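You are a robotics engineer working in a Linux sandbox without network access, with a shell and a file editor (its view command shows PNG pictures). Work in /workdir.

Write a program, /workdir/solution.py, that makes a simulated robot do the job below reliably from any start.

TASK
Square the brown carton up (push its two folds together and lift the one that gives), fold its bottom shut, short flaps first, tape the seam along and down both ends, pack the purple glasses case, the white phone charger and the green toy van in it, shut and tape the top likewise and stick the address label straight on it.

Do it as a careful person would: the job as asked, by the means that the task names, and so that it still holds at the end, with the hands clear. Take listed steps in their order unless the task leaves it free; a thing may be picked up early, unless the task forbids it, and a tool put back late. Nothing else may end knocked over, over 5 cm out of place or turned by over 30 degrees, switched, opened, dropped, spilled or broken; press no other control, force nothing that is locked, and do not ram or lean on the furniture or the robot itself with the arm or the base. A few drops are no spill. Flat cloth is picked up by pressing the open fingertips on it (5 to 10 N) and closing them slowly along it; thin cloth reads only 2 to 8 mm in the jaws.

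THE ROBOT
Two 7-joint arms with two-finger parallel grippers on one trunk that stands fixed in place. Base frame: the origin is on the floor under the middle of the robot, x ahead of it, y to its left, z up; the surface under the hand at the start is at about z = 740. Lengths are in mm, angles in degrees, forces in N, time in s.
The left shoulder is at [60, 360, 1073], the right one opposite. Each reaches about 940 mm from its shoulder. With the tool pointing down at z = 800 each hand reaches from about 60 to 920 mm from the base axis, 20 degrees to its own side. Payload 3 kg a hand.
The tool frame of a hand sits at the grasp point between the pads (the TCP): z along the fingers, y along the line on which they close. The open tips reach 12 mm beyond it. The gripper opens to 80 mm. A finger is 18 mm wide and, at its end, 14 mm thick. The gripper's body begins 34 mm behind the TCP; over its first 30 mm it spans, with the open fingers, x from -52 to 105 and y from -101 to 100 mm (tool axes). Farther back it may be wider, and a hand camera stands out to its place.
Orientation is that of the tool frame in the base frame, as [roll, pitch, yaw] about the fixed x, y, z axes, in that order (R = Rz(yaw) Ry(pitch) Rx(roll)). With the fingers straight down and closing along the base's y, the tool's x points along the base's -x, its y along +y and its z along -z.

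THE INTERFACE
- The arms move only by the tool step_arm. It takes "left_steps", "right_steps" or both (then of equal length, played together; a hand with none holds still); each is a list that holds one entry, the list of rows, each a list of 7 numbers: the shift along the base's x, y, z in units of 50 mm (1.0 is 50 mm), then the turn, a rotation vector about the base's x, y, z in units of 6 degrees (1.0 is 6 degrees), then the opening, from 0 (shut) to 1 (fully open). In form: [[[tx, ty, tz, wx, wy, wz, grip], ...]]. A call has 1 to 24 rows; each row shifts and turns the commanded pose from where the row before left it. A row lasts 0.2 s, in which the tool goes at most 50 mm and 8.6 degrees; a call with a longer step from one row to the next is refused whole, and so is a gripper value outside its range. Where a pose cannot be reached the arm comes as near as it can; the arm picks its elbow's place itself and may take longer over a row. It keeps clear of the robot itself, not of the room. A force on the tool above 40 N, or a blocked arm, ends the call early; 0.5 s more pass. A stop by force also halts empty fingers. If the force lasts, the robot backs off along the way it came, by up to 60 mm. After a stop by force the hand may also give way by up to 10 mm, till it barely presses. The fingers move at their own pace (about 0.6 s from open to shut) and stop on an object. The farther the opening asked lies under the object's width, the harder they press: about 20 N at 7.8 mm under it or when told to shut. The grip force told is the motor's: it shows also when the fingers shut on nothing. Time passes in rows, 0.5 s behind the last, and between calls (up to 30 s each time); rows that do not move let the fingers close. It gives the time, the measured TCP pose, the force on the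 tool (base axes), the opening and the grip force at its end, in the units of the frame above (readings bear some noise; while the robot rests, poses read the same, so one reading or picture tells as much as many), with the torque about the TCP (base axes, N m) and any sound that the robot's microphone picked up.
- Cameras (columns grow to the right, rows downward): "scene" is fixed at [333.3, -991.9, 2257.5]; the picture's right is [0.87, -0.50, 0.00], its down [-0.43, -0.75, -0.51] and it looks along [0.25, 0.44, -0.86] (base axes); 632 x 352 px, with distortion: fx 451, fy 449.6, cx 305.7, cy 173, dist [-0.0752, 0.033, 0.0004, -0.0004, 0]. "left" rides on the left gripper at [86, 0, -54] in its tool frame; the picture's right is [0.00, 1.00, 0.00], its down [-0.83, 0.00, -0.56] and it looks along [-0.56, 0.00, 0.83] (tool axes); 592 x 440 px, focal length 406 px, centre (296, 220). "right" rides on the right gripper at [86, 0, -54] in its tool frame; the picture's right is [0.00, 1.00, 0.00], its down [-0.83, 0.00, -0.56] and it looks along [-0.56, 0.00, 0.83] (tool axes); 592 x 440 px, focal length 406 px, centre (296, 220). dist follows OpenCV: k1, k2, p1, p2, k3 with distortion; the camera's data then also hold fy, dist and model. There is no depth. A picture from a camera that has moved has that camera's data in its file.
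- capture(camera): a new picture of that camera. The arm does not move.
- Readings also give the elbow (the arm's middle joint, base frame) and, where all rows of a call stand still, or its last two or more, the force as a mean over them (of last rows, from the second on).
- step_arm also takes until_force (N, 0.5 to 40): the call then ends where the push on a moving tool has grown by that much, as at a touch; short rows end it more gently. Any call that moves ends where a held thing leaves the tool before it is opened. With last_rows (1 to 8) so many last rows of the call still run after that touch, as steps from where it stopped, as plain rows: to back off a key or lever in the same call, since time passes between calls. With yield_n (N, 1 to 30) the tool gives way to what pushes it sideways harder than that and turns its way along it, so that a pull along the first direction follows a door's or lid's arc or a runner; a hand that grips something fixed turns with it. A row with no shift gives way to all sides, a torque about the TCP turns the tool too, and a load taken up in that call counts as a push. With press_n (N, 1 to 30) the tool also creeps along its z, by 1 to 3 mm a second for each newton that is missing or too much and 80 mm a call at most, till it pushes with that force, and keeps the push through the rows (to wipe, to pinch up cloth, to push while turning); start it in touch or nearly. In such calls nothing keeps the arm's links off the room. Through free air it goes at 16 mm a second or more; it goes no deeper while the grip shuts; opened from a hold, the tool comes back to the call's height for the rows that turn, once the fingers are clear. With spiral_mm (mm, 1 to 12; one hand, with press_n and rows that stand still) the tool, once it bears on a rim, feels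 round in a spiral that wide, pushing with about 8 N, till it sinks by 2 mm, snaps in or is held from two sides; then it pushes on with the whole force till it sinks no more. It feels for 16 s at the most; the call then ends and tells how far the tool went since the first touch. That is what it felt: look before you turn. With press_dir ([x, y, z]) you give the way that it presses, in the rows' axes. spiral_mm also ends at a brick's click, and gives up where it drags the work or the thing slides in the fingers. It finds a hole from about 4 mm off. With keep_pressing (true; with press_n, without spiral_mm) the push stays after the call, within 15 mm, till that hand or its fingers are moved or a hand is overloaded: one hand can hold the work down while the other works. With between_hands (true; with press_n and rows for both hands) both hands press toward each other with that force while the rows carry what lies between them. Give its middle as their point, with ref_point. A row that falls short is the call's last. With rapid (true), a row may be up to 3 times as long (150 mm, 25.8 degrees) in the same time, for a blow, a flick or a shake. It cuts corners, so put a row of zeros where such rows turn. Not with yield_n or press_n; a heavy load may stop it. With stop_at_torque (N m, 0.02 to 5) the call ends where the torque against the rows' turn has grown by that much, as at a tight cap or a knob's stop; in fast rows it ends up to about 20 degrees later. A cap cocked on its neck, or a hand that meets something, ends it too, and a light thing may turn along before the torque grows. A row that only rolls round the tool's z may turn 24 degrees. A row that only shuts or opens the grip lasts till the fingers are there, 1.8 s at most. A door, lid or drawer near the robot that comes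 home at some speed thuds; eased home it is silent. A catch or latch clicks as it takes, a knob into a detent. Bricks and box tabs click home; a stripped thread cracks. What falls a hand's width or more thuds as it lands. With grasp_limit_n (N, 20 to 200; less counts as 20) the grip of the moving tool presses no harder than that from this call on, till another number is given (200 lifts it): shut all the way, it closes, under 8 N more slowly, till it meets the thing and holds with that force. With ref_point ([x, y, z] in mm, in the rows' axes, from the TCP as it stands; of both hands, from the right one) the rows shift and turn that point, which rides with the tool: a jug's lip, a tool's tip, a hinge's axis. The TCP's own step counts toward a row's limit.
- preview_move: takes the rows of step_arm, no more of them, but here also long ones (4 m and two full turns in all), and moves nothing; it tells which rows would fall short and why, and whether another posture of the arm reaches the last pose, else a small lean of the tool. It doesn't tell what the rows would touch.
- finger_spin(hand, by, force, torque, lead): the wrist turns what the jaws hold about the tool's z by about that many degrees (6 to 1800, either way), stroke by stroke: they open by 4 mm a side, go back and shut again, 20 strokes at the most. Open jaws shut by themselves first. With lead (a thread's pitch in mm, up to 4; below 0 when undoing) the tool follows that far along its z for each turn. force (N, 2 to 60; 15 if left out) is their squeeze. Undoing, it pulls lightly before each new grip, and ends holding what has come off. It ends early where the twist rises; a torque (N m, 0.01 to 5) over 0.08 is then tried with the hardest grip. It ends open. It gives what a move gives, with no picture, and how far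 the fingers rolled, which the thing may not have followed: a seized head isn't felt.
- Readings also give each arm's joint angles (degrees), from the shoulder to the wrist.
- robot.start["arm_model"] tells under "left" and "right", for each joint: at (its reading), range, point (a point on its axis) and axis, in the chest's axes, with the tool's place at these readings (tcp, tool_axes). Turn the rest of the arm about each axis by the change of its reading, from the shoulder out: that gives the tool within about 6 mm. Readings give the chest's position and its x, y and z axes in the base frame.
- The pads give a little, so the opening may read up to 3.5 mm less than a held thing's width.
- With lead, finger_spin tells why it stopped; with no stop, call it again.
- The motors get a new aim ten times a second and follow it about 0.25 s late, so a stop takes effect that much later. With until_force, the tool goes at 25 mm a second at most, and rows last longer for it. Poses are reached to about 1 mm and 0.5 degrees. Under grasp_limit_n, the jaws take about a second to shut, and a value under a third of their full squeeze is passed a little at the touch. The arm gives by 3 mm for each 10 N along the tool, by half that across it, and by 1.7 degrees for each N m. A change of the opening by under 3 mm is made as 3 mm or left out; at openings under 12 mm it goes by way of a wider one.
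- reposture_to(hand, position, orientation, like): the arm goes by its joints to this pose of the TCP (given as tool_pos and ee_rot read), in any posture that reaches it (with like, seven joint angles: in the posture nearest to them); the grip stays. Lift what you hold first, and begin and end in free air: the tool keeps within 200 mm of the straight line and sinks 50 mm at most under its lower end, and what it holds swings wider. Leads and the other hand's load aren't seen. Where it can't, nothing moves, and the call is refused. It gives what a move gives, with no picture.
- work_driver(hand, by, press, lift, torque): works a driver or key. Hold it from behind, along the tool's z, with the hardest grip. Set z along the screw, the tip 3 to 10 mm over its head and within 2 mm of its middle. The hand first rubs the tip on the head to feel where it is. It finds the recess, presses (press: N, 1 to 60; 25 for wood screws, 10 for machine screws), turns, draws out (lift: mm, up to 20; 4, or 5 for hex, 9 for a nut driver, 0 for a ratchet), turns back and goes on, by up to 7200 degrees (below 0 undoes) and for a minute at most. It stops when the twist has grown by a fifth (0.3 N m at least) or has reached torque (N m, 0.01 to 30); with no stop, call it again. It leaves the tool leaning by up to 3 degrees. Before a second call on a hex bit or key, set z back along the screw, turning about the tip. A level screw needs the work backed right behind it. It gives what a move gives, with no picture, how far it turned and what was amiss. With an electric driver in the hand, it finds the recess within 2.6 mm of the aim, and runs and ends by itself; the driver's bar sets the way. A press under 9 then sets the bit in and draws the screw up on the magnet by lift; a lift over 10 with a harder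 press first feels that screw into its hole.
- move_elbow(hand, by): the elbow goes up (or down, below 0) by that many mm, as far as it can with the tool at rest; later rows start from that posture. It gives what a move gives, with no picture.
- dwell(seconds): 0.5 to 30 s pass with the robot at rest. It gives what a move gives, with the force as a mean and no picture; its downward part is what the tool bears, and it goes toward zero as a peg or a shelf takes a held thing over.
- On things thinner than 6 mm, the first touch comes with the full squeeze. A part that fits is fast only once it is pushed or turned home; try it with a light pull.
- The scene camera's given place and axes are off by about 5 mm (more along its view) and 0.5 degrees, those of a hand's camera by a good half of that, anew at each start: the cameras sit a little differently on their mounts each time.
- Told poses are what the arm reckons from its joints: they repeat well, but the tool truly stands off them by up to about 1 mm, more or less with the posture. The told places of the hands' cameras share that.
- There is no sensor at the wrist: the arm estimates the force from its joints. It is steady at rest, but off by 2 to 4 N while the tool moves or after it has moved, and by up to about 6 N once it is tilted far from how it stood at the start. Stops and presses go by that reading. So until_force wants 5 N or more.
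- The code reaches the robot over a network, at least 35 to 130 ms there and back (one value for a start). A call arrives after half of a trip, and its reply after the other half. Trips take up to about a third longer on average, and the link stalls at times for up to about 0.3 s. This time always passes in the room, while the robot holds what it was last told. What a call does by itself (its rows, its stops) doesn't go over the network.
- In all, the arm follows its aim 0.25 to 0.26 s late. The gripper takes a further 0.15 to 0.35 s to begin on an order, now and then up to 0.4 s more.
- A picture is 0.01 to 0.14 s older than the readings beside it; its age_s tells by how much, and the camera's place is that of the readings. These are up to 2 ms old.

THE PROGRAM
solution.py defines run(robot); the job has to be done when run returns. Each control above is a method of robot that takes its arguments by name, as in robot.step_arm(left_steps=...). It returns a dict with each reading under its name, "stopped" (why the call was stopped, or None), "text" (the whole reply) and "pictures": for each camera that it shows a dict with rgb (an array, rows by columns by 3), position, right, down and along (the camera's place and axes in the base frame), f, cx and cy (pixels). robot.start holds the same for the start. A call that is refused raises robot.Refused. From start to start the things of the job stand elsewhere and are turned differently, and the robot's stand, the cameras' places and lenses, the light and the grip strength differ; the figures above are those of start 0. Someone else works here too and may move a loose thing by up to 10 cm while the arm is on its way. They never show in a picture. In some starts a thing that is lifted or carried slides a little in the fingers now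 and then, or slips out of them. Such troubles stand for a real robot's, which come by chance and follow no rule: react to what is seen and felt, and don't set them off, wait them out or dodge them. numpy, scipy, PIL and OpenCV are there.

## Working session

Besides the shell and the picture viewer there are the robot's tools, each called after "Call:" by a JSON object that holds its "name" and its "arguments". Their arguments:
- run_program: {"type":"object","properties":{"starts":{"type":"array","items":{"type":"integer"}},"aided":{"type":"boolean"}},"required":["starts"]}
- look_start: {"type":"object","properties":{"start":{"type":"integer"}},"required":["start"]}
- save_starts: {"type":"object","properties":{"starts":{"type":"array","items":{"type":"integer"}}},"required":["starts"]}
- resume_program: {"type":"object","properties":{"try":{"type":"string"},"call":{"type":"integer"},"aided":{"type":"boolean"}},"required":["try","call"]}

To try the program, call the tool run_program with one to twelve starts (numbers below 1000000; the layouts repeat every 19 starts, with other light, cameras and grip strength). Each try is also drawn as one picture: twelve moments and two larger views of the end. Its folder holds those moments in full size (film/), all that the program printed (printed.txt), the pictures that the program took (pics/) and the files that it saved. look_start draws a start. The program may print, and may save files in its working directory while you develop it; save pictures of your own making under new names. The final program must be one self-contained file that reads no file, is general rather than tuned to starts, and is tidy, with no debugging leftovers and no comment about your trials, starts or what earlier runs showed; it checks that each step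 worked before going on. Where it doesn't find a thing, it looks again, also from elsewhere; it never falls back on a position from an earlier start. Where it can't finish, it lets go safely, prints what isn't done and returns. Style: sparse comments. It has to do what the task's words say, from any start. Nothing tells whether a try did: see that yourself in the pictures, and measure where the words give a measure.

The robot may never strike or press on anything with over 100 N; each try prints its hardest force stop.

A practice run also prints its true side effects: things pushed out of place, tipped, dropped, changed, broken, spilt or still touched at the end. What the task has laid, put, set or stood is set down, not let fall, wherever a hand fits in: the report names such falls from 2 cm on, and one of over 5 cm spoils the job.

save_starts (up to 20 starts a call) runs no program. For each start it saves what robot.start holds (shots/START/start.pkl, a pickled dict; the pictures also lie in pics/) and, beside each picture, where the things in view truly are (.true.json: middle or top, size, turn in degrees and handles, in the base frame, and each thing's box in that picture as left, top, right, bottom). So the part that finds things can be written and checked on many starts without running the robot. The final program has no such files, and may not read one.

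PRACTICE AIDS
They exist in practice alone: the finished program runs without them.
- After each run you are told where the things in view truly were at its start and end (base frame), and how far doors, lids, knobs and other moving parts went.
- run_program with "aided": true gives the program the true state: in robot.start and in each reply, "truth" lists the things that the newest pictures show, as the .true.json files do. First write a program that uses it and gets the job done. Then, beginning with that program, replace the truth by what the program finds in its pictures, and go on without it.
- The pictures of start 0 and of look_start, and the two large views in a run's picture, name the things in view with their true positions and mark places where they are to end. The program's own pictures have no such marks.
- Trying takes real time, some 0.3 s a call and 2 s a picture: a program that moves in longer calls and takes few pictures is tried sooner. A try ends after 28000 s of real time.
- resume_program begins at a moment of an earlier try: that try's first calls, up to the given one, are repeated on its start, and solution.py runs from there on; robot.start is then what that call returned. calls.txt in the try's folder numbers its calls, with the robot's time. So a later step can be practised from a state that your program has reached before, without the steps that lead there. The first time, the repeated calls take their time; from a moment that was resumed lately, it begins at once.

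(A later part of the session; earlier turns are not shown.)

```bash
cd /workdir; cat src/p3_plan.py; cat src/dbg.py; cat src/mk.py; cat dev/drops.py
```

```text
# ---------------------------------------------------------------- room for the hands

def grid(spacing, *spans):
    return block(*(np.linspace(a, b, int(np.ceil(abs(b - a) / spacing)) + 1) for a, b in spans))


FINGER = np.vstack([grid(10, (-9, 9), (0, 14), (-8, 12)), grid(13, (-10, 10), (0, 25), (-34, -22))])
BODY = np.vstack([grid(20, (-20, 20), (-102, 102), (-100, -34)), grid(18, (-52, -28), (-17, 17), (-78, -42)),
                  grid(16, (76, 108), (-16, 16), (-77, -45)), grid(30, (-44, 44), (-44, 44), (-198, -108))])


def hand_points(p, R, gap):
    finger = FINGER + gap / 2 * Y
    return np.vstack([finger, finger * (1, -1, 1), BODY]) @ R.T + p


def placed(points, pose):
    return points @ rot(Z, pose[2]).T + at(pose, TABLE)


# Rounded blocks in a thing's own frame: x, y, length, width, bottom, top, corner radius.
BULK = {'tape gun': [(0, 0, 110, 110, 0, 58, 55), (-121, -27, 132, 22, 0, 44, 5), (-60, -14, 50, 52, 0, 12, 0),
                     (68, -40, 105, 68, 0, 55, 12)],
        'label': [(26, 0, 120, 118, 0, 75, 4), (-38, 0, 38, 76, 71, 77, 0)],
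        'flat carton': [(0, 0, 414, 272, 0, 13, 0)],
        'open carton': [(0, 0, 256, 320, 0, 190, 0)],
        'glasses case': [(0, 0, 152, 54, 0, 36, 14)],
        'charger': [(0, 0, 54, 46, 0, 28, 6), (0, 0, 84, 16, 8, 20, 0)],
        'toy van': [(0, 0, 88, 39, 0, 38, 2)]}


def clearance(points, things):
    """The least distance of the points from things given as {name: pose}."""
    least = 99.0
    for name, pose in things.items():
        local = (points - at(pose, TABLE)) @ rot(Z, pose[2])
        for x, y, length, width, bottom, top, r in BULK[name]:
            d = np.abs(local - (x, y, (top + bottom) / 2)) - (length / 2 - r, width / 2 - r, (top - bottom) / 2)
            side = np.hypot(*np.maximum(d[:, :2], 0).T) + np.minimum(d[:, :2].max(1), 0) - r
            apart = np.hypot(np.maximum(side, 0), np.maximum(d[:, 2], 0)) + np.minimum(np.maximum(side, d[:, 2]), 0)
            least = min(least, apart.min())
    return least


class Item:
    """A thing to pack: its size, the height of the grip and the grip's offsets from its middle, the packing one first."""
    LEAN = 23

    def __init__(self, shape, length, width, height, grip, offsets):
        self.shape, self.name = shape, shape.name
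        self.width, self.grip, self.offsets = width, grip, offsets
        self.gap = width + 22
        self.top = grid(20, (-length / 2, length / 2), (-width / 2, width / 2), (height, height))

    def grasp(self, pose, lean, offset, tilt):
        d = level(pose[2])
        return at(pose, TABLE + self.grip) + offset * d, rot(d, tilt) @ down(d, lean)

    def hover(self, pose, style):
        p, R = self.grasp(pose, style[0], 0, 0)
        return p + R @ vec(30, 0, -130), R

    def room(self, pose, style, others):
        p, R = self.grasp(pose, *style)
        hand = hand_points(p, R, self.gap)
        limits = (reach_left('left', p, R), reach_left('left', *self.hover(pose, style)),
                  172 - abs(azimuth('left', R) - MID_AZIMUTH['left']), 3 * (hand[:, 2].min() - TABLE - 3))
        points = np.vstack([hand, placed(self.top, pose)])
        return min(*limits, clearance(np.vstack([points - k * R[:, 2] for k in (0, 25, 55)]), others))

    def best_grasp(self, pose, others, packing, facing=180):
        """The room round the best grasp, the pose as that grasp faces it, and its style: lean, offset and tilt."""
        leans, offsets = ((self.LEAN,), self.offsets[:1]) if packing else ((self.LEAN, 10, 0, -12, -22), self.offsets)
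        options = []
        for skew, tilt in ((0, 0),) if packing else ((0, 0), (20, 0), (-20, 0), *itertools.product((0, 20, -20), (12, -12))):
            for turn, lean, offset in itertools.product((0, 180), leans, offsets):
                axis, style = pose[2] + turn, (lean, offset, tilt)
                q = at(pose, axis + skew) + offset * (level(axis) - level(axis + skew))
                room = self.room(q, style, others)
                effort = (abs(azimuth('left', down(level(q[2]))) - facing) + 3 * abs(lean - self.LEAN)
                          + 5 * abs(offset - self.offsets[0]) + 10 * (abs(skew) + abs(tilt)))
                options.append((min(room, 13) - effort / 100, room, q, style))
            best = max(options, key=lambda option: option[0])[1:]
            if best[0] > 2:
                break
        return best

    def best_spot(self, pose, style, others, table, least_y):
        """A free place to the left of least_y from which it can be taken for packing."""
        spots = []
        for x, y, turn in itertools.product(range(560, 870, 15), np.arange(least_y + 25, 460, 15), range(90, 271, 45)):
            q = vec(x, y, turn)
            top = placed(self.top, q)
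            room = min(top[:, 1].min() - least_y + 4, min(inside(table, c) for c in top[[0, len(top) // 2, -1]]) - 30)
            if room > 0:
                apart = clearance(top, others)
                effort = np.hypot(x - pose[0], y - pose[1]) + abs(turn - azimuth('left', down(level(pose[2])))) / 2
                spots.append((min(room, apart - 20, 10) + min(apart, 70) / 10 - effort / 60, q))
        spots.sort(key=lambda s: -s[0])

        def merit(spot):
            room = min(self.room(spot[1], style, others), self.best_grasp(spot[1], others, True)[0])
            return spot[0] + 2 * min(room, 10)

        if not spots:
            raise Trouble(f'there is no room to put the {self.name} aside')
        return max(spots[:80], key=merit)[1]


ITEMS = (Item(CASE, 152, 53, 36, 29, (7, -10, 28, -28, 45, -45)), Item(CHARGER, 84, 46, 28, 25, (0, -8, 8)),
         Item(VAN, 88, 38, 38, 34, (0, -12, 12)))


def folds(pose, shear=None):
    """The left and right folds of the lying carton, as they stand or with the right one lifted, and its long axis."""
    u = level(pose[2])
    left = at(pose, TABLE + BOARD) - (LONG + SHORT * cos(pose[3])) / 2 * u
    shear = pose[3] if shear is None else shear
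    return left, left + (LONG + SHORT * cos(shear)) * u + SHORT * sin(shear) * Z, u


def on_folds(pose, shear=None, squeeze=0, lean=8):
    """Both hands' poses with their fingertips' edges against the folds."""
    left, right, u = folds(pose, shear)
    corner, Rl, Rr = vec(-9, 0, 12), down(-u, -lean), down(u, -8)
    return (left + squeeze * u + max(0, lean - 8) * .05 * Z - Rl @ corner, Rl, 60), (right - squeeze * u - Rr @ corner, Rr, 60)


def askew(pose):
    return abs(pose[2] + 90) > 6


def room_at_folds(pose, others):
    """The room for the hands to turn the flat carton square to the table or, once it is, to open it."""
    room = []
    for turn in np.linspace(pose[2], -90, 3) if askew(pose) else pose[2:3]:
        q = vec(*pose[:2], turn, pose[3])
        hands = [*on_folds(q, squeeze=-10), on_folds(q, lean=8 if askew(pose) else 21)[0]]
        room += [reach_left(h, p + rise * Z, R) for h, (p, R, _) in zip(HANDS, hands) for rise in (0, 150)]
        room += [clearance(np.vstack([hand_points(*h) for h in hands]), others),
                 clearance(placed(grid(25, (-207, 207), (-136, 136), (8, 8)), q), others) - 3]
    return min(room)


def place_to_open(pose, others, near_edge):
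    """The place that the flat carton is best slid to; its own, if that will do."""
    def room(q):
        return min(room_at_folds(q, others), q[0] - near_edge - 65, 16 if askew(q) else min(q[0] - 635, 16))

    if room(pose) > 6:
        return pose
    return max((pose + (x, y, 0, 0) for x in range(-120, 61, 10) for y in range(-40, 101, 10)),
               key=lambda q: room(q) - np.hypot(*(q - pose)[:2]) / 15)

# ==== DEV ONLY ====
import pickle, json, sys, base64, traceback, builtins, time
np.set_printoptions(precision=1, suppress=True, linewidth=200)
JOINTS = True
DBG = {'calls': 0, 'truth': {}, 'pics': 0}
def log(*a):
    with open('log.txt', 'a') as f: builtins.print(*a, file=f)
class Spy:
    def __init__(s, r): s._r = r; s.start = r.start; s.Refused = r.Refused; s._t(r.start)
    def _t(s, o):
        t = o.get('truth') or []
        if isinstance(t, dict): t = t['things']
        if t: DBG['truth'] = {x['name']: x for x in t}
        DBG['last'] = o
    def __getattr__(s, n):
        def f(**k):
            DBG['calls'] += 1
            o = getattr(s._r, n)(**k); s._t(o)
            if n == 'capture':
                p = o['pictures'][k['camera']]; name = 'v%03d%s' % (DBG['calls'], k['camera'][0])
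                cv2.imwrite(name + '.png', p['rgb'][..., ::-1])
                json.dump({**{a: np.asarray(v).tolist() for a, v in p.items() if a != 'rgb'}, 'truth': DBG['truth']}, open(name + '.json', 'w'))
            elif n in ('step_arm', 'reposture_to'):
                fr = sys._getframe(1)
                while isinstance(fr.f_locals.get('self'), Arms) or fr.f_code.co_name == 'lead': fr = fr.f_back
                odd = [l for l in o['text'].split('\n') if l and not l.startswith(('left_', 'right_', 'right j', 'left j', 'chest', 'clock', 'stops so far'))]
                hs = ' '.join('%s %s F%s g%.1f/%.0f' % (h[0].upper(), ','.join('%.0f' % x for x in o[h + '_tool_pos']), ','.join('%.0f' % x for x in o[h + '_ft_force']), o[h + '_finger_gap'], o[h + '_grasp_force']) + (' q' + ','.join('%.0f' % x for x in o[h + '_joint angles']) if JOINTS else '') for h in HANDS if h + '_steps' in k or k.get('hand') == h)
                log('%d t%.0f %s:%d' % (DBG['calls'], o['clock'], fr.f_code.co_name, fr.f_lineno - JOBLINE), hs, angles(), ' '.join(odd)[:150])
            return o
        return f
def angles():
    T = DBG['truth']; s = ' '.join(''.join(w[0] for w in n.split()[2:]) + '%.0f' % t['now'] for n, t in sorted(T.items()) if 'now' in t and (abs(t['now']) > 2.5 and ('flap' in n or 'left wall' in n) and not ('bottom' in n and abs(t['now'] - 90) < 2) and not ('wall' in n and abs(t['now'] - 89) < 2)))
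    return '|' + s + ' ' + carton()
def carton():
    T = DBG['truth']
    for e in ('bottom', 'top'):
        for a, b in (('front', 'back'), ('left', 'right')):
            A_, B_ = T.get(f'brown carton {a} {e} flap'), T.get(f'brown carton {b} {e} flap')
            if A_ and B_:
                c = (vec(A_['pivot']) + vec(B_['pivot'])) / 2
                return '@%.0f,%.0f,%.0f %s%.0f' % (*c, e[0] + a[0], wrap(heading(A_['axis']), 180))
    return ''
TRUE = {'glasses case': 'purple glasses case', 'charger': 'white phone charger', 'toy van': 'green toy van', 'label': 'address label', 'tape gun': 'red tape gun'}
_search = Shape.search
def search(self, views, table, near=None):
    t0 = time.process_time(); s, q = _search(self, views, table, near); t = DBG['truth'].get(TRUE.get(self.name))
    log('   see', self.name, '%.2f' % s, q, 'true', (t['centre'], t['yaw'], t.get('tilt')) if t else angles(), '%.1fs' % (time.process_time() - t0))
    return s, q
Shape.search = search
def _logged(cls, name, fmt):
    f = getattr(cls, name)
    def g(s, *a, **k):
        r = f(s, *a, **k); log('   ' + fmt(s, r, *a)); return r
    setattr(cls, name, g)
_logged(View, 'handle_width', lambda s, r: 'gun %.3f' % r)
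_logged(View, 'redness', lambda s, r, p: 'redness %.2f' % r)
_logged(Job, 'look_in', lambda s, r, it: 'look_in %s %s x%.0f true %s' % (r, s.pose[it.name], s.along_carton(it), DBG['truth'].get(TRUE[it.name], {}).get('centre')))
def run(robot):
    robot = Spy(robot); job = Job(robot); steps = job.steps(); first = 0
    if STATES:
        key = min(STATES, key=lambda k: np.abs(vec(k) - np.r_[robot.start['clock'], robot.start['left_tool_pos'], robot.start['right_tool_pos']]).sum())
        st = pickle.loads(base64.b64decode(STATES[key])); first = st.pop('next'); DBG['calls'] = st.pop('calls')
        job.arms.aim, job.arms.grip = st.pop('aim'), st.pop('grip')
        st.pop('holding', None)
        job.__dict__.update(st)
    names = [s.__name__ for _, s in steps]
    if isinstance(first, str): first = names.index(first)
    for i in range(first, len(steps)):
        log('==', names[i])
        def step():
            try: return steps[i][1]()
            except Exception as why:
                log('FAILED', traceback.format_exc()[-700:] if not isinstance(why, Trouble) else why); builtins.print('FAILED', names[i], why)
                for c in ('scene', 'left', 'right'): robot.capture(camera=c)
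                raise
        try:
            if step() if ONCE else job.attempt(step): return
        except Exception: return
        if SHOTS: robot.capture(camera='scene')
        st = {k: v for k, v in job.__dict__.items() if k not in ('robot', 'arms')}
        st.update(aim=job.arms.aim, grip=job.arms.grip, next=names[i + 1] if i + 1 < len(names) else len(names), calls=DBG['calls'])
        o = job.arms.now
        pickle.dump(((o['clock'], *o['left_tool_pos'], *o['right_tool_pos']), st), open(f'st_{names[i]}.pkl', 'wb'))
        log('== done', names[i], 'call', DBG['calls'], 'real', time.strftime('%H:%M:%S'), 'site', job.site, 'edge', job.near_edge)
        if names[i] == STOP: return
    builtins.print('ALL DONE', round(job.arms.now['clock']))
"""mk.py final | mk.py dev [stop=NAME] [from=RUNGLOB:STAGE] [shots] [once]"""
import sys,glob,pickle,base64,py_compile
P=['p1_base','p2_vision','p3_plan','p4_job']
parts=[open(f'/workdir/src/{p}.py').read() for p in P]; s=''.join(parts)
if sys.argv[1]=='dev':
    o=dict((a.split('=')+[1])[:2] for a in sys.argv[2:]); ST={}
    if 'from' in o:
        g,n=o['from'].split(':')
        for f in sorted(glob.glob(f'/workdir/runs/{g}*/st_{n}.pkl')):
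            k,st=pickle.load(open(f,'rb')); ST[k]=base64.b64encode(pickle.dumps(st)).decode(); print(f,'call',st['calls'])
        assert ST
    s+=f"\nSTATES={ST!r}\nSTOP={o.get('stop')!r}\nSHOTS={'shots' in o}\nONCE={'once' in o}\nJOBLINE={sum(p.count(chr(10)) for p in parts[:3])}\n"+open('/workdir/src/dbg.py').read()
    if 'extra' in o: s+=open(o['extra']).read()
open('/workdir/solution.py','w').write(s); py_compile.compile('/workdir/solution.py',doraise=True)

# ==== my own drops, to exercise the recovery ====
import random
DROP = {'left': None, 'right': None, 'n': 0, 'job': None}
_take = Job.take
def take(s, h, p, R, width, gap, lift):
    if DROP['job'] is None:
        DROP['rng'] = random.Random(int(s.robot.start['pictures']['left']['rgb'].sum())); DROP['gun'] = DROP['rng'].random() < GUNSHARE; log('DROPS', 'gun' if DROP['gun'] else 'items')
    DROP['job'] = s; rng = DROP['rng']
    want = bool(DBG['truth']) and (h == 'right') == DROP['gun'] and DROP['n'] < (2 if DROP['gun'] else 4) and rng.random() < (.9 if DROP['gun'] else .6)
    DROP[h] = s.arms.now['clock'] + 6 + (rng.uniform(3, 20) if h == 'right' else rng.uniform(2, 5.5) if 'carton' not in s.lifted else rng.uniform(2, 14)) if want else None
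    return _take(s, h, p, R, width, gap, lift)
Job.take = take
_getattr = Spy.__getattr__
def dropping(s, n):
    f = _getattr(s, n)
    if n != 'step_arm': return f
    def lead(**k):
        job = DROP['job']
        for h in HANDS:
            rows = k.get(h + '_steps')
            if job and rows and DROP[h] and job.loaded(h) and DBG['last'].get('clock', job.arms.now['clock']) + .2 * len(rows[0]) > DROP[h]:
                m = max(1, int((DROP[h] - job.arms.now['clock']) / .2)); DROP[h] = None; DROP['n'] += 1
                f(**{a: [v[0][:m]] for a, v in k.items() if a.endswith('_steps')})
                f(**{h + '_steps': [[[0] * 6 + [min(1, (job.arms.gap(h) + 12) / 80)]] * 5]})
                o = f(**{h + '_steps': [[[0] * 7] * 5]}); job.arms.grip[h] = 0
                log('DROPPED', h); return {**o, 'stopped': 'the held thing left the tool (own drop)'}
        return f(**k)
    return lead
Spy.__getattr__ = dropping
GUNSHARE = .5
```

```bash
cd /workdir; sed -n 1,450p src/p4_job.py
```

```text
# ---------------------------------------------------------------- the job

# Places on the tape gun as it lies on its side, from the hub of its roll; x toward its nose.
GUN_GRIP, GUN_ROLLER, GUN_NOSE = vec(-74, -27, 29), vec(107.5, -61, 29), vec(115, -61, 0)
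GUN_HANDLE, GUN_HOLD = 23, down(-X, 5)
WHITE_THINGS = (LABEL, VAN, CHARGER)
OVER_FLAPS = LOW_RIM + FLAP + 60
LOOKOUTS = ({'left': (536, 110, 1176), 'right': (536, -430, 1176)}, {'left': (600, -40, 1100), 'right': (600, -600, 1100)},
            {'left': (600, 270, 1100), 'right': (600, -250, 1100)})


def on_flap(hinge, out, angle, camera, r=66, gap=None, lean=0):
    """Fingers astride a flap that stands up from its hinge, bent outward by the angle."""
    d = Z * cos(angle) + out * sin(angle)
    return hinge + r * d, frame(-d * cos(lean) - camera * sin(lean), camera), gap


def on_short_flaps(middle, shear, turn=0, bends=(0, 0), lift=0, r=66, gap=None):
    """Both hands astride the short bottom flaps of the standing carton."""
    G = rot(Z, turn - max(0, shear - 90) / 2)
    out, along = G @ level(shear), G @ level(shear + 90)
    return [on_flap(at(middle, HIGH_RIM + lift) + s * (LONG / 2 * G @ Y + BOARD / 2 * out - 28 * along),
                    s * out, bend, s * along, r, gap) for s, bend in zip((1, -1), bends)]


def on_gun(pose, rear=0):
    return placed(GUN_GRIP - rear * X, pose), rot(Z, pose[2]) @ GUN_HOLD


def handy(pose):
    """The gun's pose, moved toward the right arm as far as its reach needs."""
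    p, R = on_gun(pose)
    return pose + within_reach('right', p, R, 15) - p


class Strip:
    """One strip of tape. The gun is led by its roller's axle: x along the seam, z above the carton's top, and its pitch."""
    FAR, NEAR = LONG / 2 + BOARD, -LONG / 2 - BOARD

    def __init__(self, arms, middle, G):
        self.arms, self.middle, self.G, self.roller = arms, middle, G, GUN_ROLLER

    def gun(self, x, z, pitch, y=0, sag=0):
        axes = self.G @ np.column_stack([(cos(pitch), 0, -sin(pitch)), (sin(pitch), 0, cos(pitch)), -Y])
        return self.middle + self.G @ vec(x, y, z) + axes @ (GUN_GRIP - self.roller), axes @ rot(Z, sag) @ GUN_HOLD

    def lead(self, *points, **options):
        self.arms.move('right', *(self.gun(*point) for point in points), **options)

    def approach(self):
        beside = at(self.middle, max(1000, self.middle[2] + 72)) + vec(80, -340, 0), self.gun(0, 0, 60)[1]
        return [beside, self.gun(self.FAR + 40, -20, 85, -140), self.gun(self.FAR + 22, -50, 85)]

    def up_far_end(self):
        """A weak grip gives way to the roller's push, so the hand goes on pressing deeper as it rises."""
        a, far = self.arms, self.FAR
        weak, hanging = np.clip((33 - a.now['right_grasp_force']) / 10, 0, 1.2), a.force('right')[2]
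        for wall in far + vec(1, -3, -8) - 9 * weak:
            a.heard = ''
            self.lead((far + 15, -50, 80), step=8)
            self.lead((wall + 4, -45, 80), (wall, -42, 80), (wall - 6 * weak, -23, 80), step=4)
            if a.heard.endswith('rip'):
                break
            self.lead((far + 20, -23, 80), step=8)
        else:
            raise Trouble('the tape did not take')
        a.heard = ''
        self.lead((wall + 1 - 11 * weak, -4, 80), (far + 4 - 8 * weak, 8, 80), (far + 3, 22, 83), (far - 7, 24, 87),
                  (far - 7, 17, 87), step=5, turn=3)
        a.bear_down('right', hanging + 8)
        height = a.p('right')[2] - self.gun(far - 7, 0, 87)[0][2]
        self.lead((far - 55, height, 85), step=6)
        # What stands out above the usual height has slid through the fingers.
        self.roller = GUN_ROLLER + np.clip(height - 14, 0, 14) * X

    def along_and_down(self):
        near = self.NEAR
        self.lead((self.FAR - 100, 9.5, 45), (0, 7.5, 32), step=8, turn=4)
        self.lead((near + 5, 7.5, 32), step=10)
        self.lead((near - 3, 9, 29), (near - 10, 8, 25), (near - 15, 4, 21), (near - 16, -3, 17), (near - 14, -7, 17),
                  step=4, turn=3)
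        self.lead((near - 7, -9, 17), (near - 7, -31, 17), step=6)

    def cut(self, snug):
        """Tips the blade onto the near end. A gap wider than snug tells how far the gun sags between the fingers."""
        a, near = self.arms, self.NEAR
        a.heard = ''
        for pitch, z, depth in ((35, -35, 5), (48, -38, 5), (53, -38, 6), (58, -38, 7), (62, -38, 9), (62, -38, 13)):
            sag = np.clip((a.gap('right') - snug - .2) / .3, 0, 9)
            self.lead((near + depth - max(12, 27 * cos(112 - pitch)), z, pitch, 0, sag), step=6, turn=3)
            if a.heard.endswith('snap'):
                self.lead((near - 35, -42, pitch), step=6)
                return self.lead((near - 40, 45, 60), (near + 20, 70, 40, -260))
        raise Trouble('the tape was not cut')


class Job:
    def __init__(self, robot):
        self.robot, self.arms = robot, Arms(robot)
        self.calibration, self.pose = {}, {}
        self.table = self.near_edge = self.site = self.seam = self.gun_home = None
        self.busy, self.lifted, self.tumbled, self.loads, self.carriers = set(), set(), set(), {}, ()

    # ------------------------------------------------------------ looking

    def view(self, h):
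        picture = self.robot.capture(camera=h)['pictures'][h]
        if h not in self.calibration:
            self.calibration[h] = calibrate(picture)
        return View(picture, self.calibration[h])

    def look_from(self, poses, over=None):
        self.arms.go(**{h: self.arms.path(h, p, R, 80, over) + [(None, None, 80, 2)] for h, (p, R, *_) in poses.items()})
        return [self.view(h) for h in poses]

    def apart_from_its_like(self, shape, views):
        parts = [part for other in WHITE_THINGS if shape in WHITE_THINGS and other is not shape and other.name in self.pose
                 for part in other.parts(self.pose[other.name])]
        return [v.without(parts) for v in views] if parts else views

    def find(self, shape, views):
        score, pose = shape.search(self.apart_from_its_like(shape, views), self.table, self.pose.get(shape.name))
        found = score > (.5 if shape in self.tumbled else .68)
        if found:
            self.pose[shape.name] = pose
        return found

    def look_round(self, places):
        return self.look_from({h: (p, DOWN) for h, p in places.items() if h not in self.busy}, 1100)

    def hunt(self, shape):
        """Looks all over the table. What isn't seen may have tumbled, and may fit its shape less well from then on."""
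        for places in LOOKOUTS:
            with suppress(Trouble):
                if self.find(shape, self.look_round(places)):
                    return
        self.tumbled.add(shape)
        raise Trouble(f'the {shape.name} is not to be seen')

    def close_in(self, shape, hover, over=None):
        """Looks at a thing from the poses that hover gives for its pose, till it is where it was expected."""
        for _ in range(5):
            before = self.pose[shape.name]
            if not self.find(shape, self.look_from(hover(before), over)):
                self.hunt(shape)
                continue
            change = self.pose[shape.name][:3] - before[:3]
            if np.hypot(*change[:2]) < 20 and abs(wrap(change[2], 180)) < 15:
                return self.pose[shape.name]
        raise Trouble(f'the {shape.name} could not be located')

    def watch(self, shape, top, hands=HANDS, apart=150):
        """Looks at the carton from above its sides; gives its middle on the table and its axes."""
        def hover(pose):
            return {h: (at(pose, top + 240) + vec(-30, SIDE[h] * apart, 0), down(SIDE[h] * Y, 5)) for h in hands}

        pose = self.close_in(shape, hover, top + 60)
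        return at(pose, 0), rot(Z, pose[2])

    def others(self, *skip, **carton):
        things = {name: pose for name, pose in self.pose.items() if name in BULK and name not in skip}
        return {**things, **{kind + ' carton': pose for kind, pose in carton.items()}}

    def survey(self):
        views = self.look_round(LOOKOUTS[0])
        self.table = cv2.convexHull(np.float32(np.vstack([v.table() for v in views])))
        for shape in (LYING, GUN, LABEL, CASE, VAN, CHARGER):
            if not self.find(shape, views):
                self.hunt(shape)
        self.near_edge = next(x for x in range(400, 800) if inside(self.table, (x, -150)) > 0)
        label = self.pose['label']
        beside = min(label[1] - k * sin(label[2]) for k in (57, 200))
        self.site = vec(max(648, self.near_edge + 88), np.clip(beside - 160, -205, -130), 0)
        # At a distant site the tape gun reaches the far end only if the seam is turned toward its arm.
        self.seam = max(-18, .3 * (648 - self.site[0]))

    # ------------------------------------------------------------ carrying things

    def lower(self, h, p, margin=10):
        self.arms.move(h, (p + margin * Z,), step=25)
        return self.arms.move(h, (p - 8 * Z,), step=5, until_force=6)

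    def holds(self, h, width):
        return abs(self.arms.gap(h) - width + 1) < max(5, .42 * width)

    def take(self, h, p, R, width, gap, lift):
        """Feels its way down to a grasp and lifts the thing; False, with the hand drawn back, where it isn't there."""
        a = self.arms
        blocked = a.move(h, (p,), until_force=12)
        if not blocked:
            a.shut(h)
        if not blocked and self.holds(h, width):
            self.loads[h] = p, R, width, gap, lift
            self.busy.add(h)
            a.move(h, (p - lift * R[:, 2],), step=18)
            if self.holds(h, width):
                return True
        self.release(h, gap, max(0, (a.p(h) - p) @ R[:, 2] + lift) + 20)
        return False

    def put(self, h, p=None, R=None, over=None):
        """Sets the hand's load down at this grasp pose, or where it came from."""
        *source, _, gap, lift = self.loads[h]
        p, R = source if p is None else (p, R)
        self.arms.travel(h, p - lift * R[:, 2], R, over=over)
        self.lower(h, p)
        self.release(h, gap, lift)

    def release(self, h, gap, by):
        self.loads.pop(h, None)
        self.busy.discard(h)
        self.arms.back_off(h, by, gap)

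    def pick(self, item, others, packing, over):
        """Takes an item in the left hand and gives its pose and the style of the grasp; None where there is no room."""
        a = self.arms

        def plan(pose):
            return item.best_grasp(pose, others, packing, azimuth('left', a.R('left')))

        for _ in range(4):
            pose = self.close_in(item.shape, lambda q: {'left': item.hover(*plan(q)[1:])}, over)
            room, pose, style = plan(pose)
            if room < (3 if packing else -2):
                return None
            p, R = item.grasp(pose, *style)
            a.travel('left', p - 60 * R[:, 2], R, item.gap)
            if self.take('left', p, R, item.width, item.gap, 55):
                return pose, style
        raise Trouble(f'the {item.name} could not be picked up')

    def park(self, item, others, least_y, over):
        grasp = self.pick(item, others, False, over)
        if grasp:
            spot = item.best_spot(*grasp, {**others, 'open carton': at(self.site, self.seam)}, self.table, least_y)
            self.put('left', *item.grasp(spot, *grasp[1]), over)
            self.pose[item.name] = spot

    def clear_table(self):
        """Puts the things to pack out of the way of the work on the carton."""
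        carton = self.pose['carton']
        fixed = self.others(*(item.name for item in ITEMS))
        taken = place_to_open(carton, fixed, self.near_edge)
        opened = place_to_open(vec(*taken[:2], -90, taken[3]), fixed, self.near_edge)
        least_y = max(folds(taken)[0][1] + 145, folds(opened)[0][1] + 145, self.site[1] + 215)
        for _ in range(3):
            left = [item for item in ITEMS if placed(item.top, self.pose[item.name])[:, 1].min() < least_y - 5]
            if not left:
                return
            for item in sorted(left, key=lambda item: -self.pose[item.name][1]):
                self.park(item, self.others(item.name, flat=carton), least_y, TABLE + 130)
        raise Trouble('the table could not be cleared')

    # ------------------------------------------------------------ squaring the carton up

    def look_at_folds(self):
        return self.close_in(LYING, lambda q: {h: (at(p, TABLE + 190), R) for h, (p, R, _) in zip(HANDS, on_folds(q, squeeze=-10))},
                             TABLE + 150)

    def drag(self, goal):
        """Slides the flat carton under the right hand's fingertips."""
        a = self.arms

        def hover(q):
            return {'right': (at(q, TABLE + 330) - 110 * X, DOWN)}

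        a.travel('left', vec(560, 200, 1050), down(Y), 80, TABLE + 190)
        pose = self.close_in(LYING, hover, TABLE + 150)
        a.travel('right', at(pose, TABLE + 45), down(level(pose[2] - 90)))
        a.move('right', (at(pose, TABLE + 20),), step=6)
        a.move('right', (at(pose + (goal - pose) * 1.03, TABLE + 20),), step=8)
        a.move('right', (at(a.p('right'), TABLE + 150),), step=25)
        self.pose['carton'] = goal

    def open_carton(self):
        """Pushes the folds together and lifts the right one, so that the carton stays a little open."""
        a = self.arms
        for _ in range(8):
            goal = place_to_open(self.pose['carton'], self.others(), self.near_edge)
            if np.hypot(*(goal - self.pose['carton'])[:2]) > 5:
                self.drag(goal)
            pose = self.look_at_folds()
            if room_at_folds(pose, self.others()) < 2:
                continue
            pose[3] = pose[3] if pose[3] > 5 else 2
            a.both([[(p + 40 * Z, R, gap) for p, R, gap in on_folds(pose, squeeze=-10)]])
            if a.both([on_folds(pose, squeeze=-10)], until_force=13):
                continue
            if askew(pose):
                a.both([on_folds(pose, squeeze=4)], step=4)
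                way = [on_folds(vec(*pose[:2], turn, pose[3]), squeeze=4) for turn in np.linspace(pose[2], -90, 6)[1:]]
                pose[2] = -90
                a.both(way + [on_folds(pose, squeeze=-10)], step=8, turn=3)
                continue
            a.both([on_folds(pose, squeeze=15 if pose[3] < 6 else 6)], step=4)
            a.both([on_folds(pose, *s) for s in ((6, 15), (10, 13), (15, 9), (20, 7)) if s[0] > pose[3]], step=3)
            rise = (30, 5, 12), (40, 4, 15), (50, 3, 19), (60, 3, 21), (67, 3, 21)
            fall = (55, 2, 21), (40, 1, 20), (28, 0, 18), (21, -3, 14), (17, -8, 10), (17, -20, 8)
            a.both([on_folds(pose, *s) for s in rise + fall], step=9)
            self.pose['carton'] = pose + np.r_[at(level(pose[2]) * SHORT / 2 * (cos(18) - cos(pose[3])), 0), 18 - pose[3]]
            if self.look_at_folds()[3] > 13:
                return
        raise Trouble('the carton did not open')

    def stand_up(self):
        """Takes the upper bottom flap, stands the carton on its top flaps and brings it to the site."""
        a = self.arms
        pose = self.pose['carton']
        left, _, u = folds(pose)
        w = np.cross(Z, u)
        hinge = left + (SHORT * cos(pose[3]) + 110) * u + (SHORT * sin(pose[3]) + 2) * Z - 50 * w

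        def pitched(angle):
            return frame(w * cos(angle) - Z * sin(angle), u)

        R = pitched(45)
        p = hinge - 54 * w + (4 + max(0, 18 - pose[3]) * 2) * Z
        a.go(left=a.path('left', self.site + vec(-60, 400, 1150), down(Y, 5), 80, 1000),
             right=a.path('right', p - 50 * w + 80 * Z, R, 50, p[2] + 130) + [(p - 45 * w,)])
        a.move('right', (p,), step=10)
        a.move('right', (hinge - 72 * R[:, 2], R, 0, 5), (None, None, 0, 4), step=10)
        if not self.holds('right', 6.5):
            raise Trouble('the fingers missed the bottom flap')
        end, way, self.carriers = hinge + 15 * w - 30 * u, [], ('right',)
        self.lifted.add('carton')
        for r in (20, 45, 60, 75, 90):
            R = pitched(max(r, 45))
            height = TABLE + 2 + 185 * sin(r) + 66 * cos(r) + (8 if r < 90 else 25)
            way.append((at(hinge + (end - hinge) * r / 90, height) - 70 * R[:, 2], R))
        a.move('right', *way, step=20, turn=5)
        middle = self.upright_site()
        grip = middle + SHORT / 2 * level(28 - 90) + vec(BOARD / 2, 10, HIGH_RIM + BOARD + 66)
        a.move('right', (grip + 28 * Z, down(-Y)), step=20, turn=4)
        a.move('right', (grip + 14 * Z,), step=20)
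        a.move('right', (grip - 16 * Z,), step=5, until_force=6)
        self.carriers = ()
        if not self.holds('right', 6.5):
            raise Trouble('the carton slipped out of the fingers')
        a.back_off('right', 150, 30)
        a.reposture('right', middle + vec(-30, -260, 1240), down(-Y, 5))
        self.pose['carton'] = np.r_[middle[:2], -90, 27]

    def erect(self):
        if 'carton' in self.lifted:
            views = self.look_round(LOOKOUTS[0])
            (standing_fit, upright), (lying_fit, flat) = (shape.search(views, self.table) for shape in (STANDING, LYING))
            if max(standing_fit, lying_fit) < .6:
                raise Trouble('the carton is not to be seen')
            self.pose['carton'] = upright if standing_fit > lying_fit else flat
            if standing_fit > lying_fit:
                return
        self.open_carton()
        self.stand_up()

    def upright_site(self):
        return vec(max(640, self.near_edge + 108), self.site[1], 0)

    def square(self):
        """Shears the standing carton past square by its short flaps, so that it stays square."""
        a = self.arms
        for _ in range(3):
            self.watch(STANDING, HIGH_RIM + FLAP, apart=210)
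            pose = self.pose['carton']
            turn, shear = pose[2] + 90, pose[3]
            a.go(**{h: a.path(h, *w) for h, w in zip(HANDS, on_short_flaps(pose, shear, turn, r=135, gap=44))})
            a.both([on_short_flaps(pose, shear, turn)], step=25)
            a.shut(*HANDS)
            if all(self.holds(h, 5) for h in HANDS):
                break
            a.both([[(None, None, 44, 4)] * 2, on_short_flaps(pose, shear, turn, r=135)], step=25)
        else:
            raise Trouble('the fingers missed the short flaps')
        middle, start = self.upright_site(), at(pose, 0)
        way = [on_short_flaps(start + (middle - start) * k, shear + (90 - shear) * k, turn * (1 - k), (6, 6), 4)
               for k in np.linspace(0, 1, 5)]
        way += [on_short_flaps(middle, s, 0, (6, 6), 4) for s in (105, 120, 135, 120, 105, 90.5)]
        way += [on_short_flaps(middle, 90.5, 0, bends) for bends in ((6, 6), (25, 20), (48, 35), (70, 45), (50, 22), (30, 0))]
        a.both(way, step=12, turn=5)
        if not all(self.holds(h, 5) for h in HANDS):
            raise Trouble('a short flap slipped out of the fingers')

    # ------------------------------------------------------------ folding

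    def tuck(self, h, hinge, out, R, deepest):
        """Bends a short flap that stands between the fingers inward, past flat, so that it stays down."""
        def pushing(angle, r, lean=0):
            G = rot(np.cross(out, Z), lean)
            contact = hinge + r * (Z * cos(angle) - out * sin(angle)) + BOARD / 2 * (out * cos(angle) + Z * sin(angle))
            return contact + G @ (12 * Z - out * (20 if angle <= 90 else 14)), G @ R, 40 if angle <= 90 else 0

        past = [pushing(*s) for s in ((100, 41), (115, 41), (128, 42), (145, 42), (160, 42, 8), (171, 44, 15)) if s[0] <= deepest]
        self.arms.move(h, (*pushing(8, 54), 4), *(pushing(angle, 54) for angle in (20, 40, 60, 75, 90)), step=8)
        self.arms.move(h, (*pushing(93, 41), 5), *past, step=6, turn=4)
        self.arms.move(h, *past[::-1], (hinge - 54 * out + 52 * Z,), (hinge - 20 * out + 130 * Z,), step=15)

    def fold_bottom_short_flaps(self):
        """Tucks each short flap while the other hand steadies the carton, then turns the seam to run along x."""
        a = self.arms
        self.square()
        middle = at(self.upright_site(), HIGH_RIM)
        hinge = middle + vec(-28, -HALF_LONG, 0)
        a.move('right', (hinge + vec(0, 8, 66), down(X), 16, 3))
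        self.tuck('right', hinge, -Y, down(X), 171)
        near = middle + vec(-HALF_SHORT, 0, BOARD)
        a.move('right', *(on_flap(near - 95 * Y, -X, 0, -Y, r, 40, 25) for r in (130, 68)), (None, None, 0, 6), step=30)
        if not self.holds('right', 5):
            raise Trouble('the fingers missed the near flap')
        hinge = middle + vec(28, HALF_LONG, 0)
        a.move('left', *(on_short_flaps(middle, 90, 0, (bend, 0))[0] for bend in (15, 0)), step=12)
        a.move('left', (hinge + vec(0, -8, 66), DOWN, 16, 3))
        self.tuck('left', hinge, Y, DOWN, 171)
        a.move('left', (self.site + vec(-20, 260, 1060), down(Y), 40))
        a.move('right', (None, None, 36, 4), on_flap(near, -X, 0, -Y), (None, None, 0, 6), step=25)
        way = []
        for k in np.linspace(0, 1, 7):
            G, c = rot(Z, k * (90 + self.seam)), middle + k * (at(self.site, HIGH_RIM) - middle)
            way.append(on_flap(c + G @ vec(-HALF_SHORT, 0, BOARD + (2 if k < 1 else 0)), -G @ X, 0, -G @ Y))
        a.move('right', *way, step=15, turn=5)
        if not self.holds('right', 5):
            raise Trouble('the near flap slipped out of the fingers')
        self.busy.add('right')
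        self.pose['carton'] = np.r_[self.site[:2], self.seam, 0, 0]

    def fold_long_flaps(self, shape, rim, shift=0):
        """Folds the left flap while the right hand steadies the carton, and bears down on it while the right is folded."""
        a, held = self.arms, 'right' in self.busy
        if not held:
            self.watch(shape, rim + FLAP)
        pose = self.pose['carton']
        middle, G, starts = at(pose, rim), rot(Z, pose[2]), dict(zip(HANDS, pose[3:]))

        def pushing(h, angle, r):
            out = SIDE[h] * G @ Y
            R = down(out, -30)
            contact = (middle + BOARD * Z + HALF_SHORT * out + (shift if h == 'left' else 0) * G @ X
                       + r * (Z * cos(angle) - out * sin(angle)) + BOARD / 2 * (out * cos(angle) + Z * sin(angle)))
            return contact - R @ vec(-9 if angle < 60 else 9, 0, 12), R, 50

        arc = (-25, 76), (0, 72), (20, 66), (40, 60), (59, 56), (75, 40), (90, 40)
        for h in HANDS if held else sorted(HANDS, key=starts.get, reverse=True):
            if h in self.busy:
                self.release(h, max(30, a.gap(h)), 70)
            lead = []
            if starts[h] < -20:
                p, R, gap = pushing(h, starts[h], FLAP)
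                lead = [(p + 18 * R[:, 2] + k * SIDE[h] * G @ Y, R, gap) for k in (16, 0)]
            p, R, gap = lead[0] if lead else pushing(h, *arc[0])
            a.travel(h, at(p, middle[2] + 130) + 15 * SIDE[h] * G @ Y, R, gap)
```

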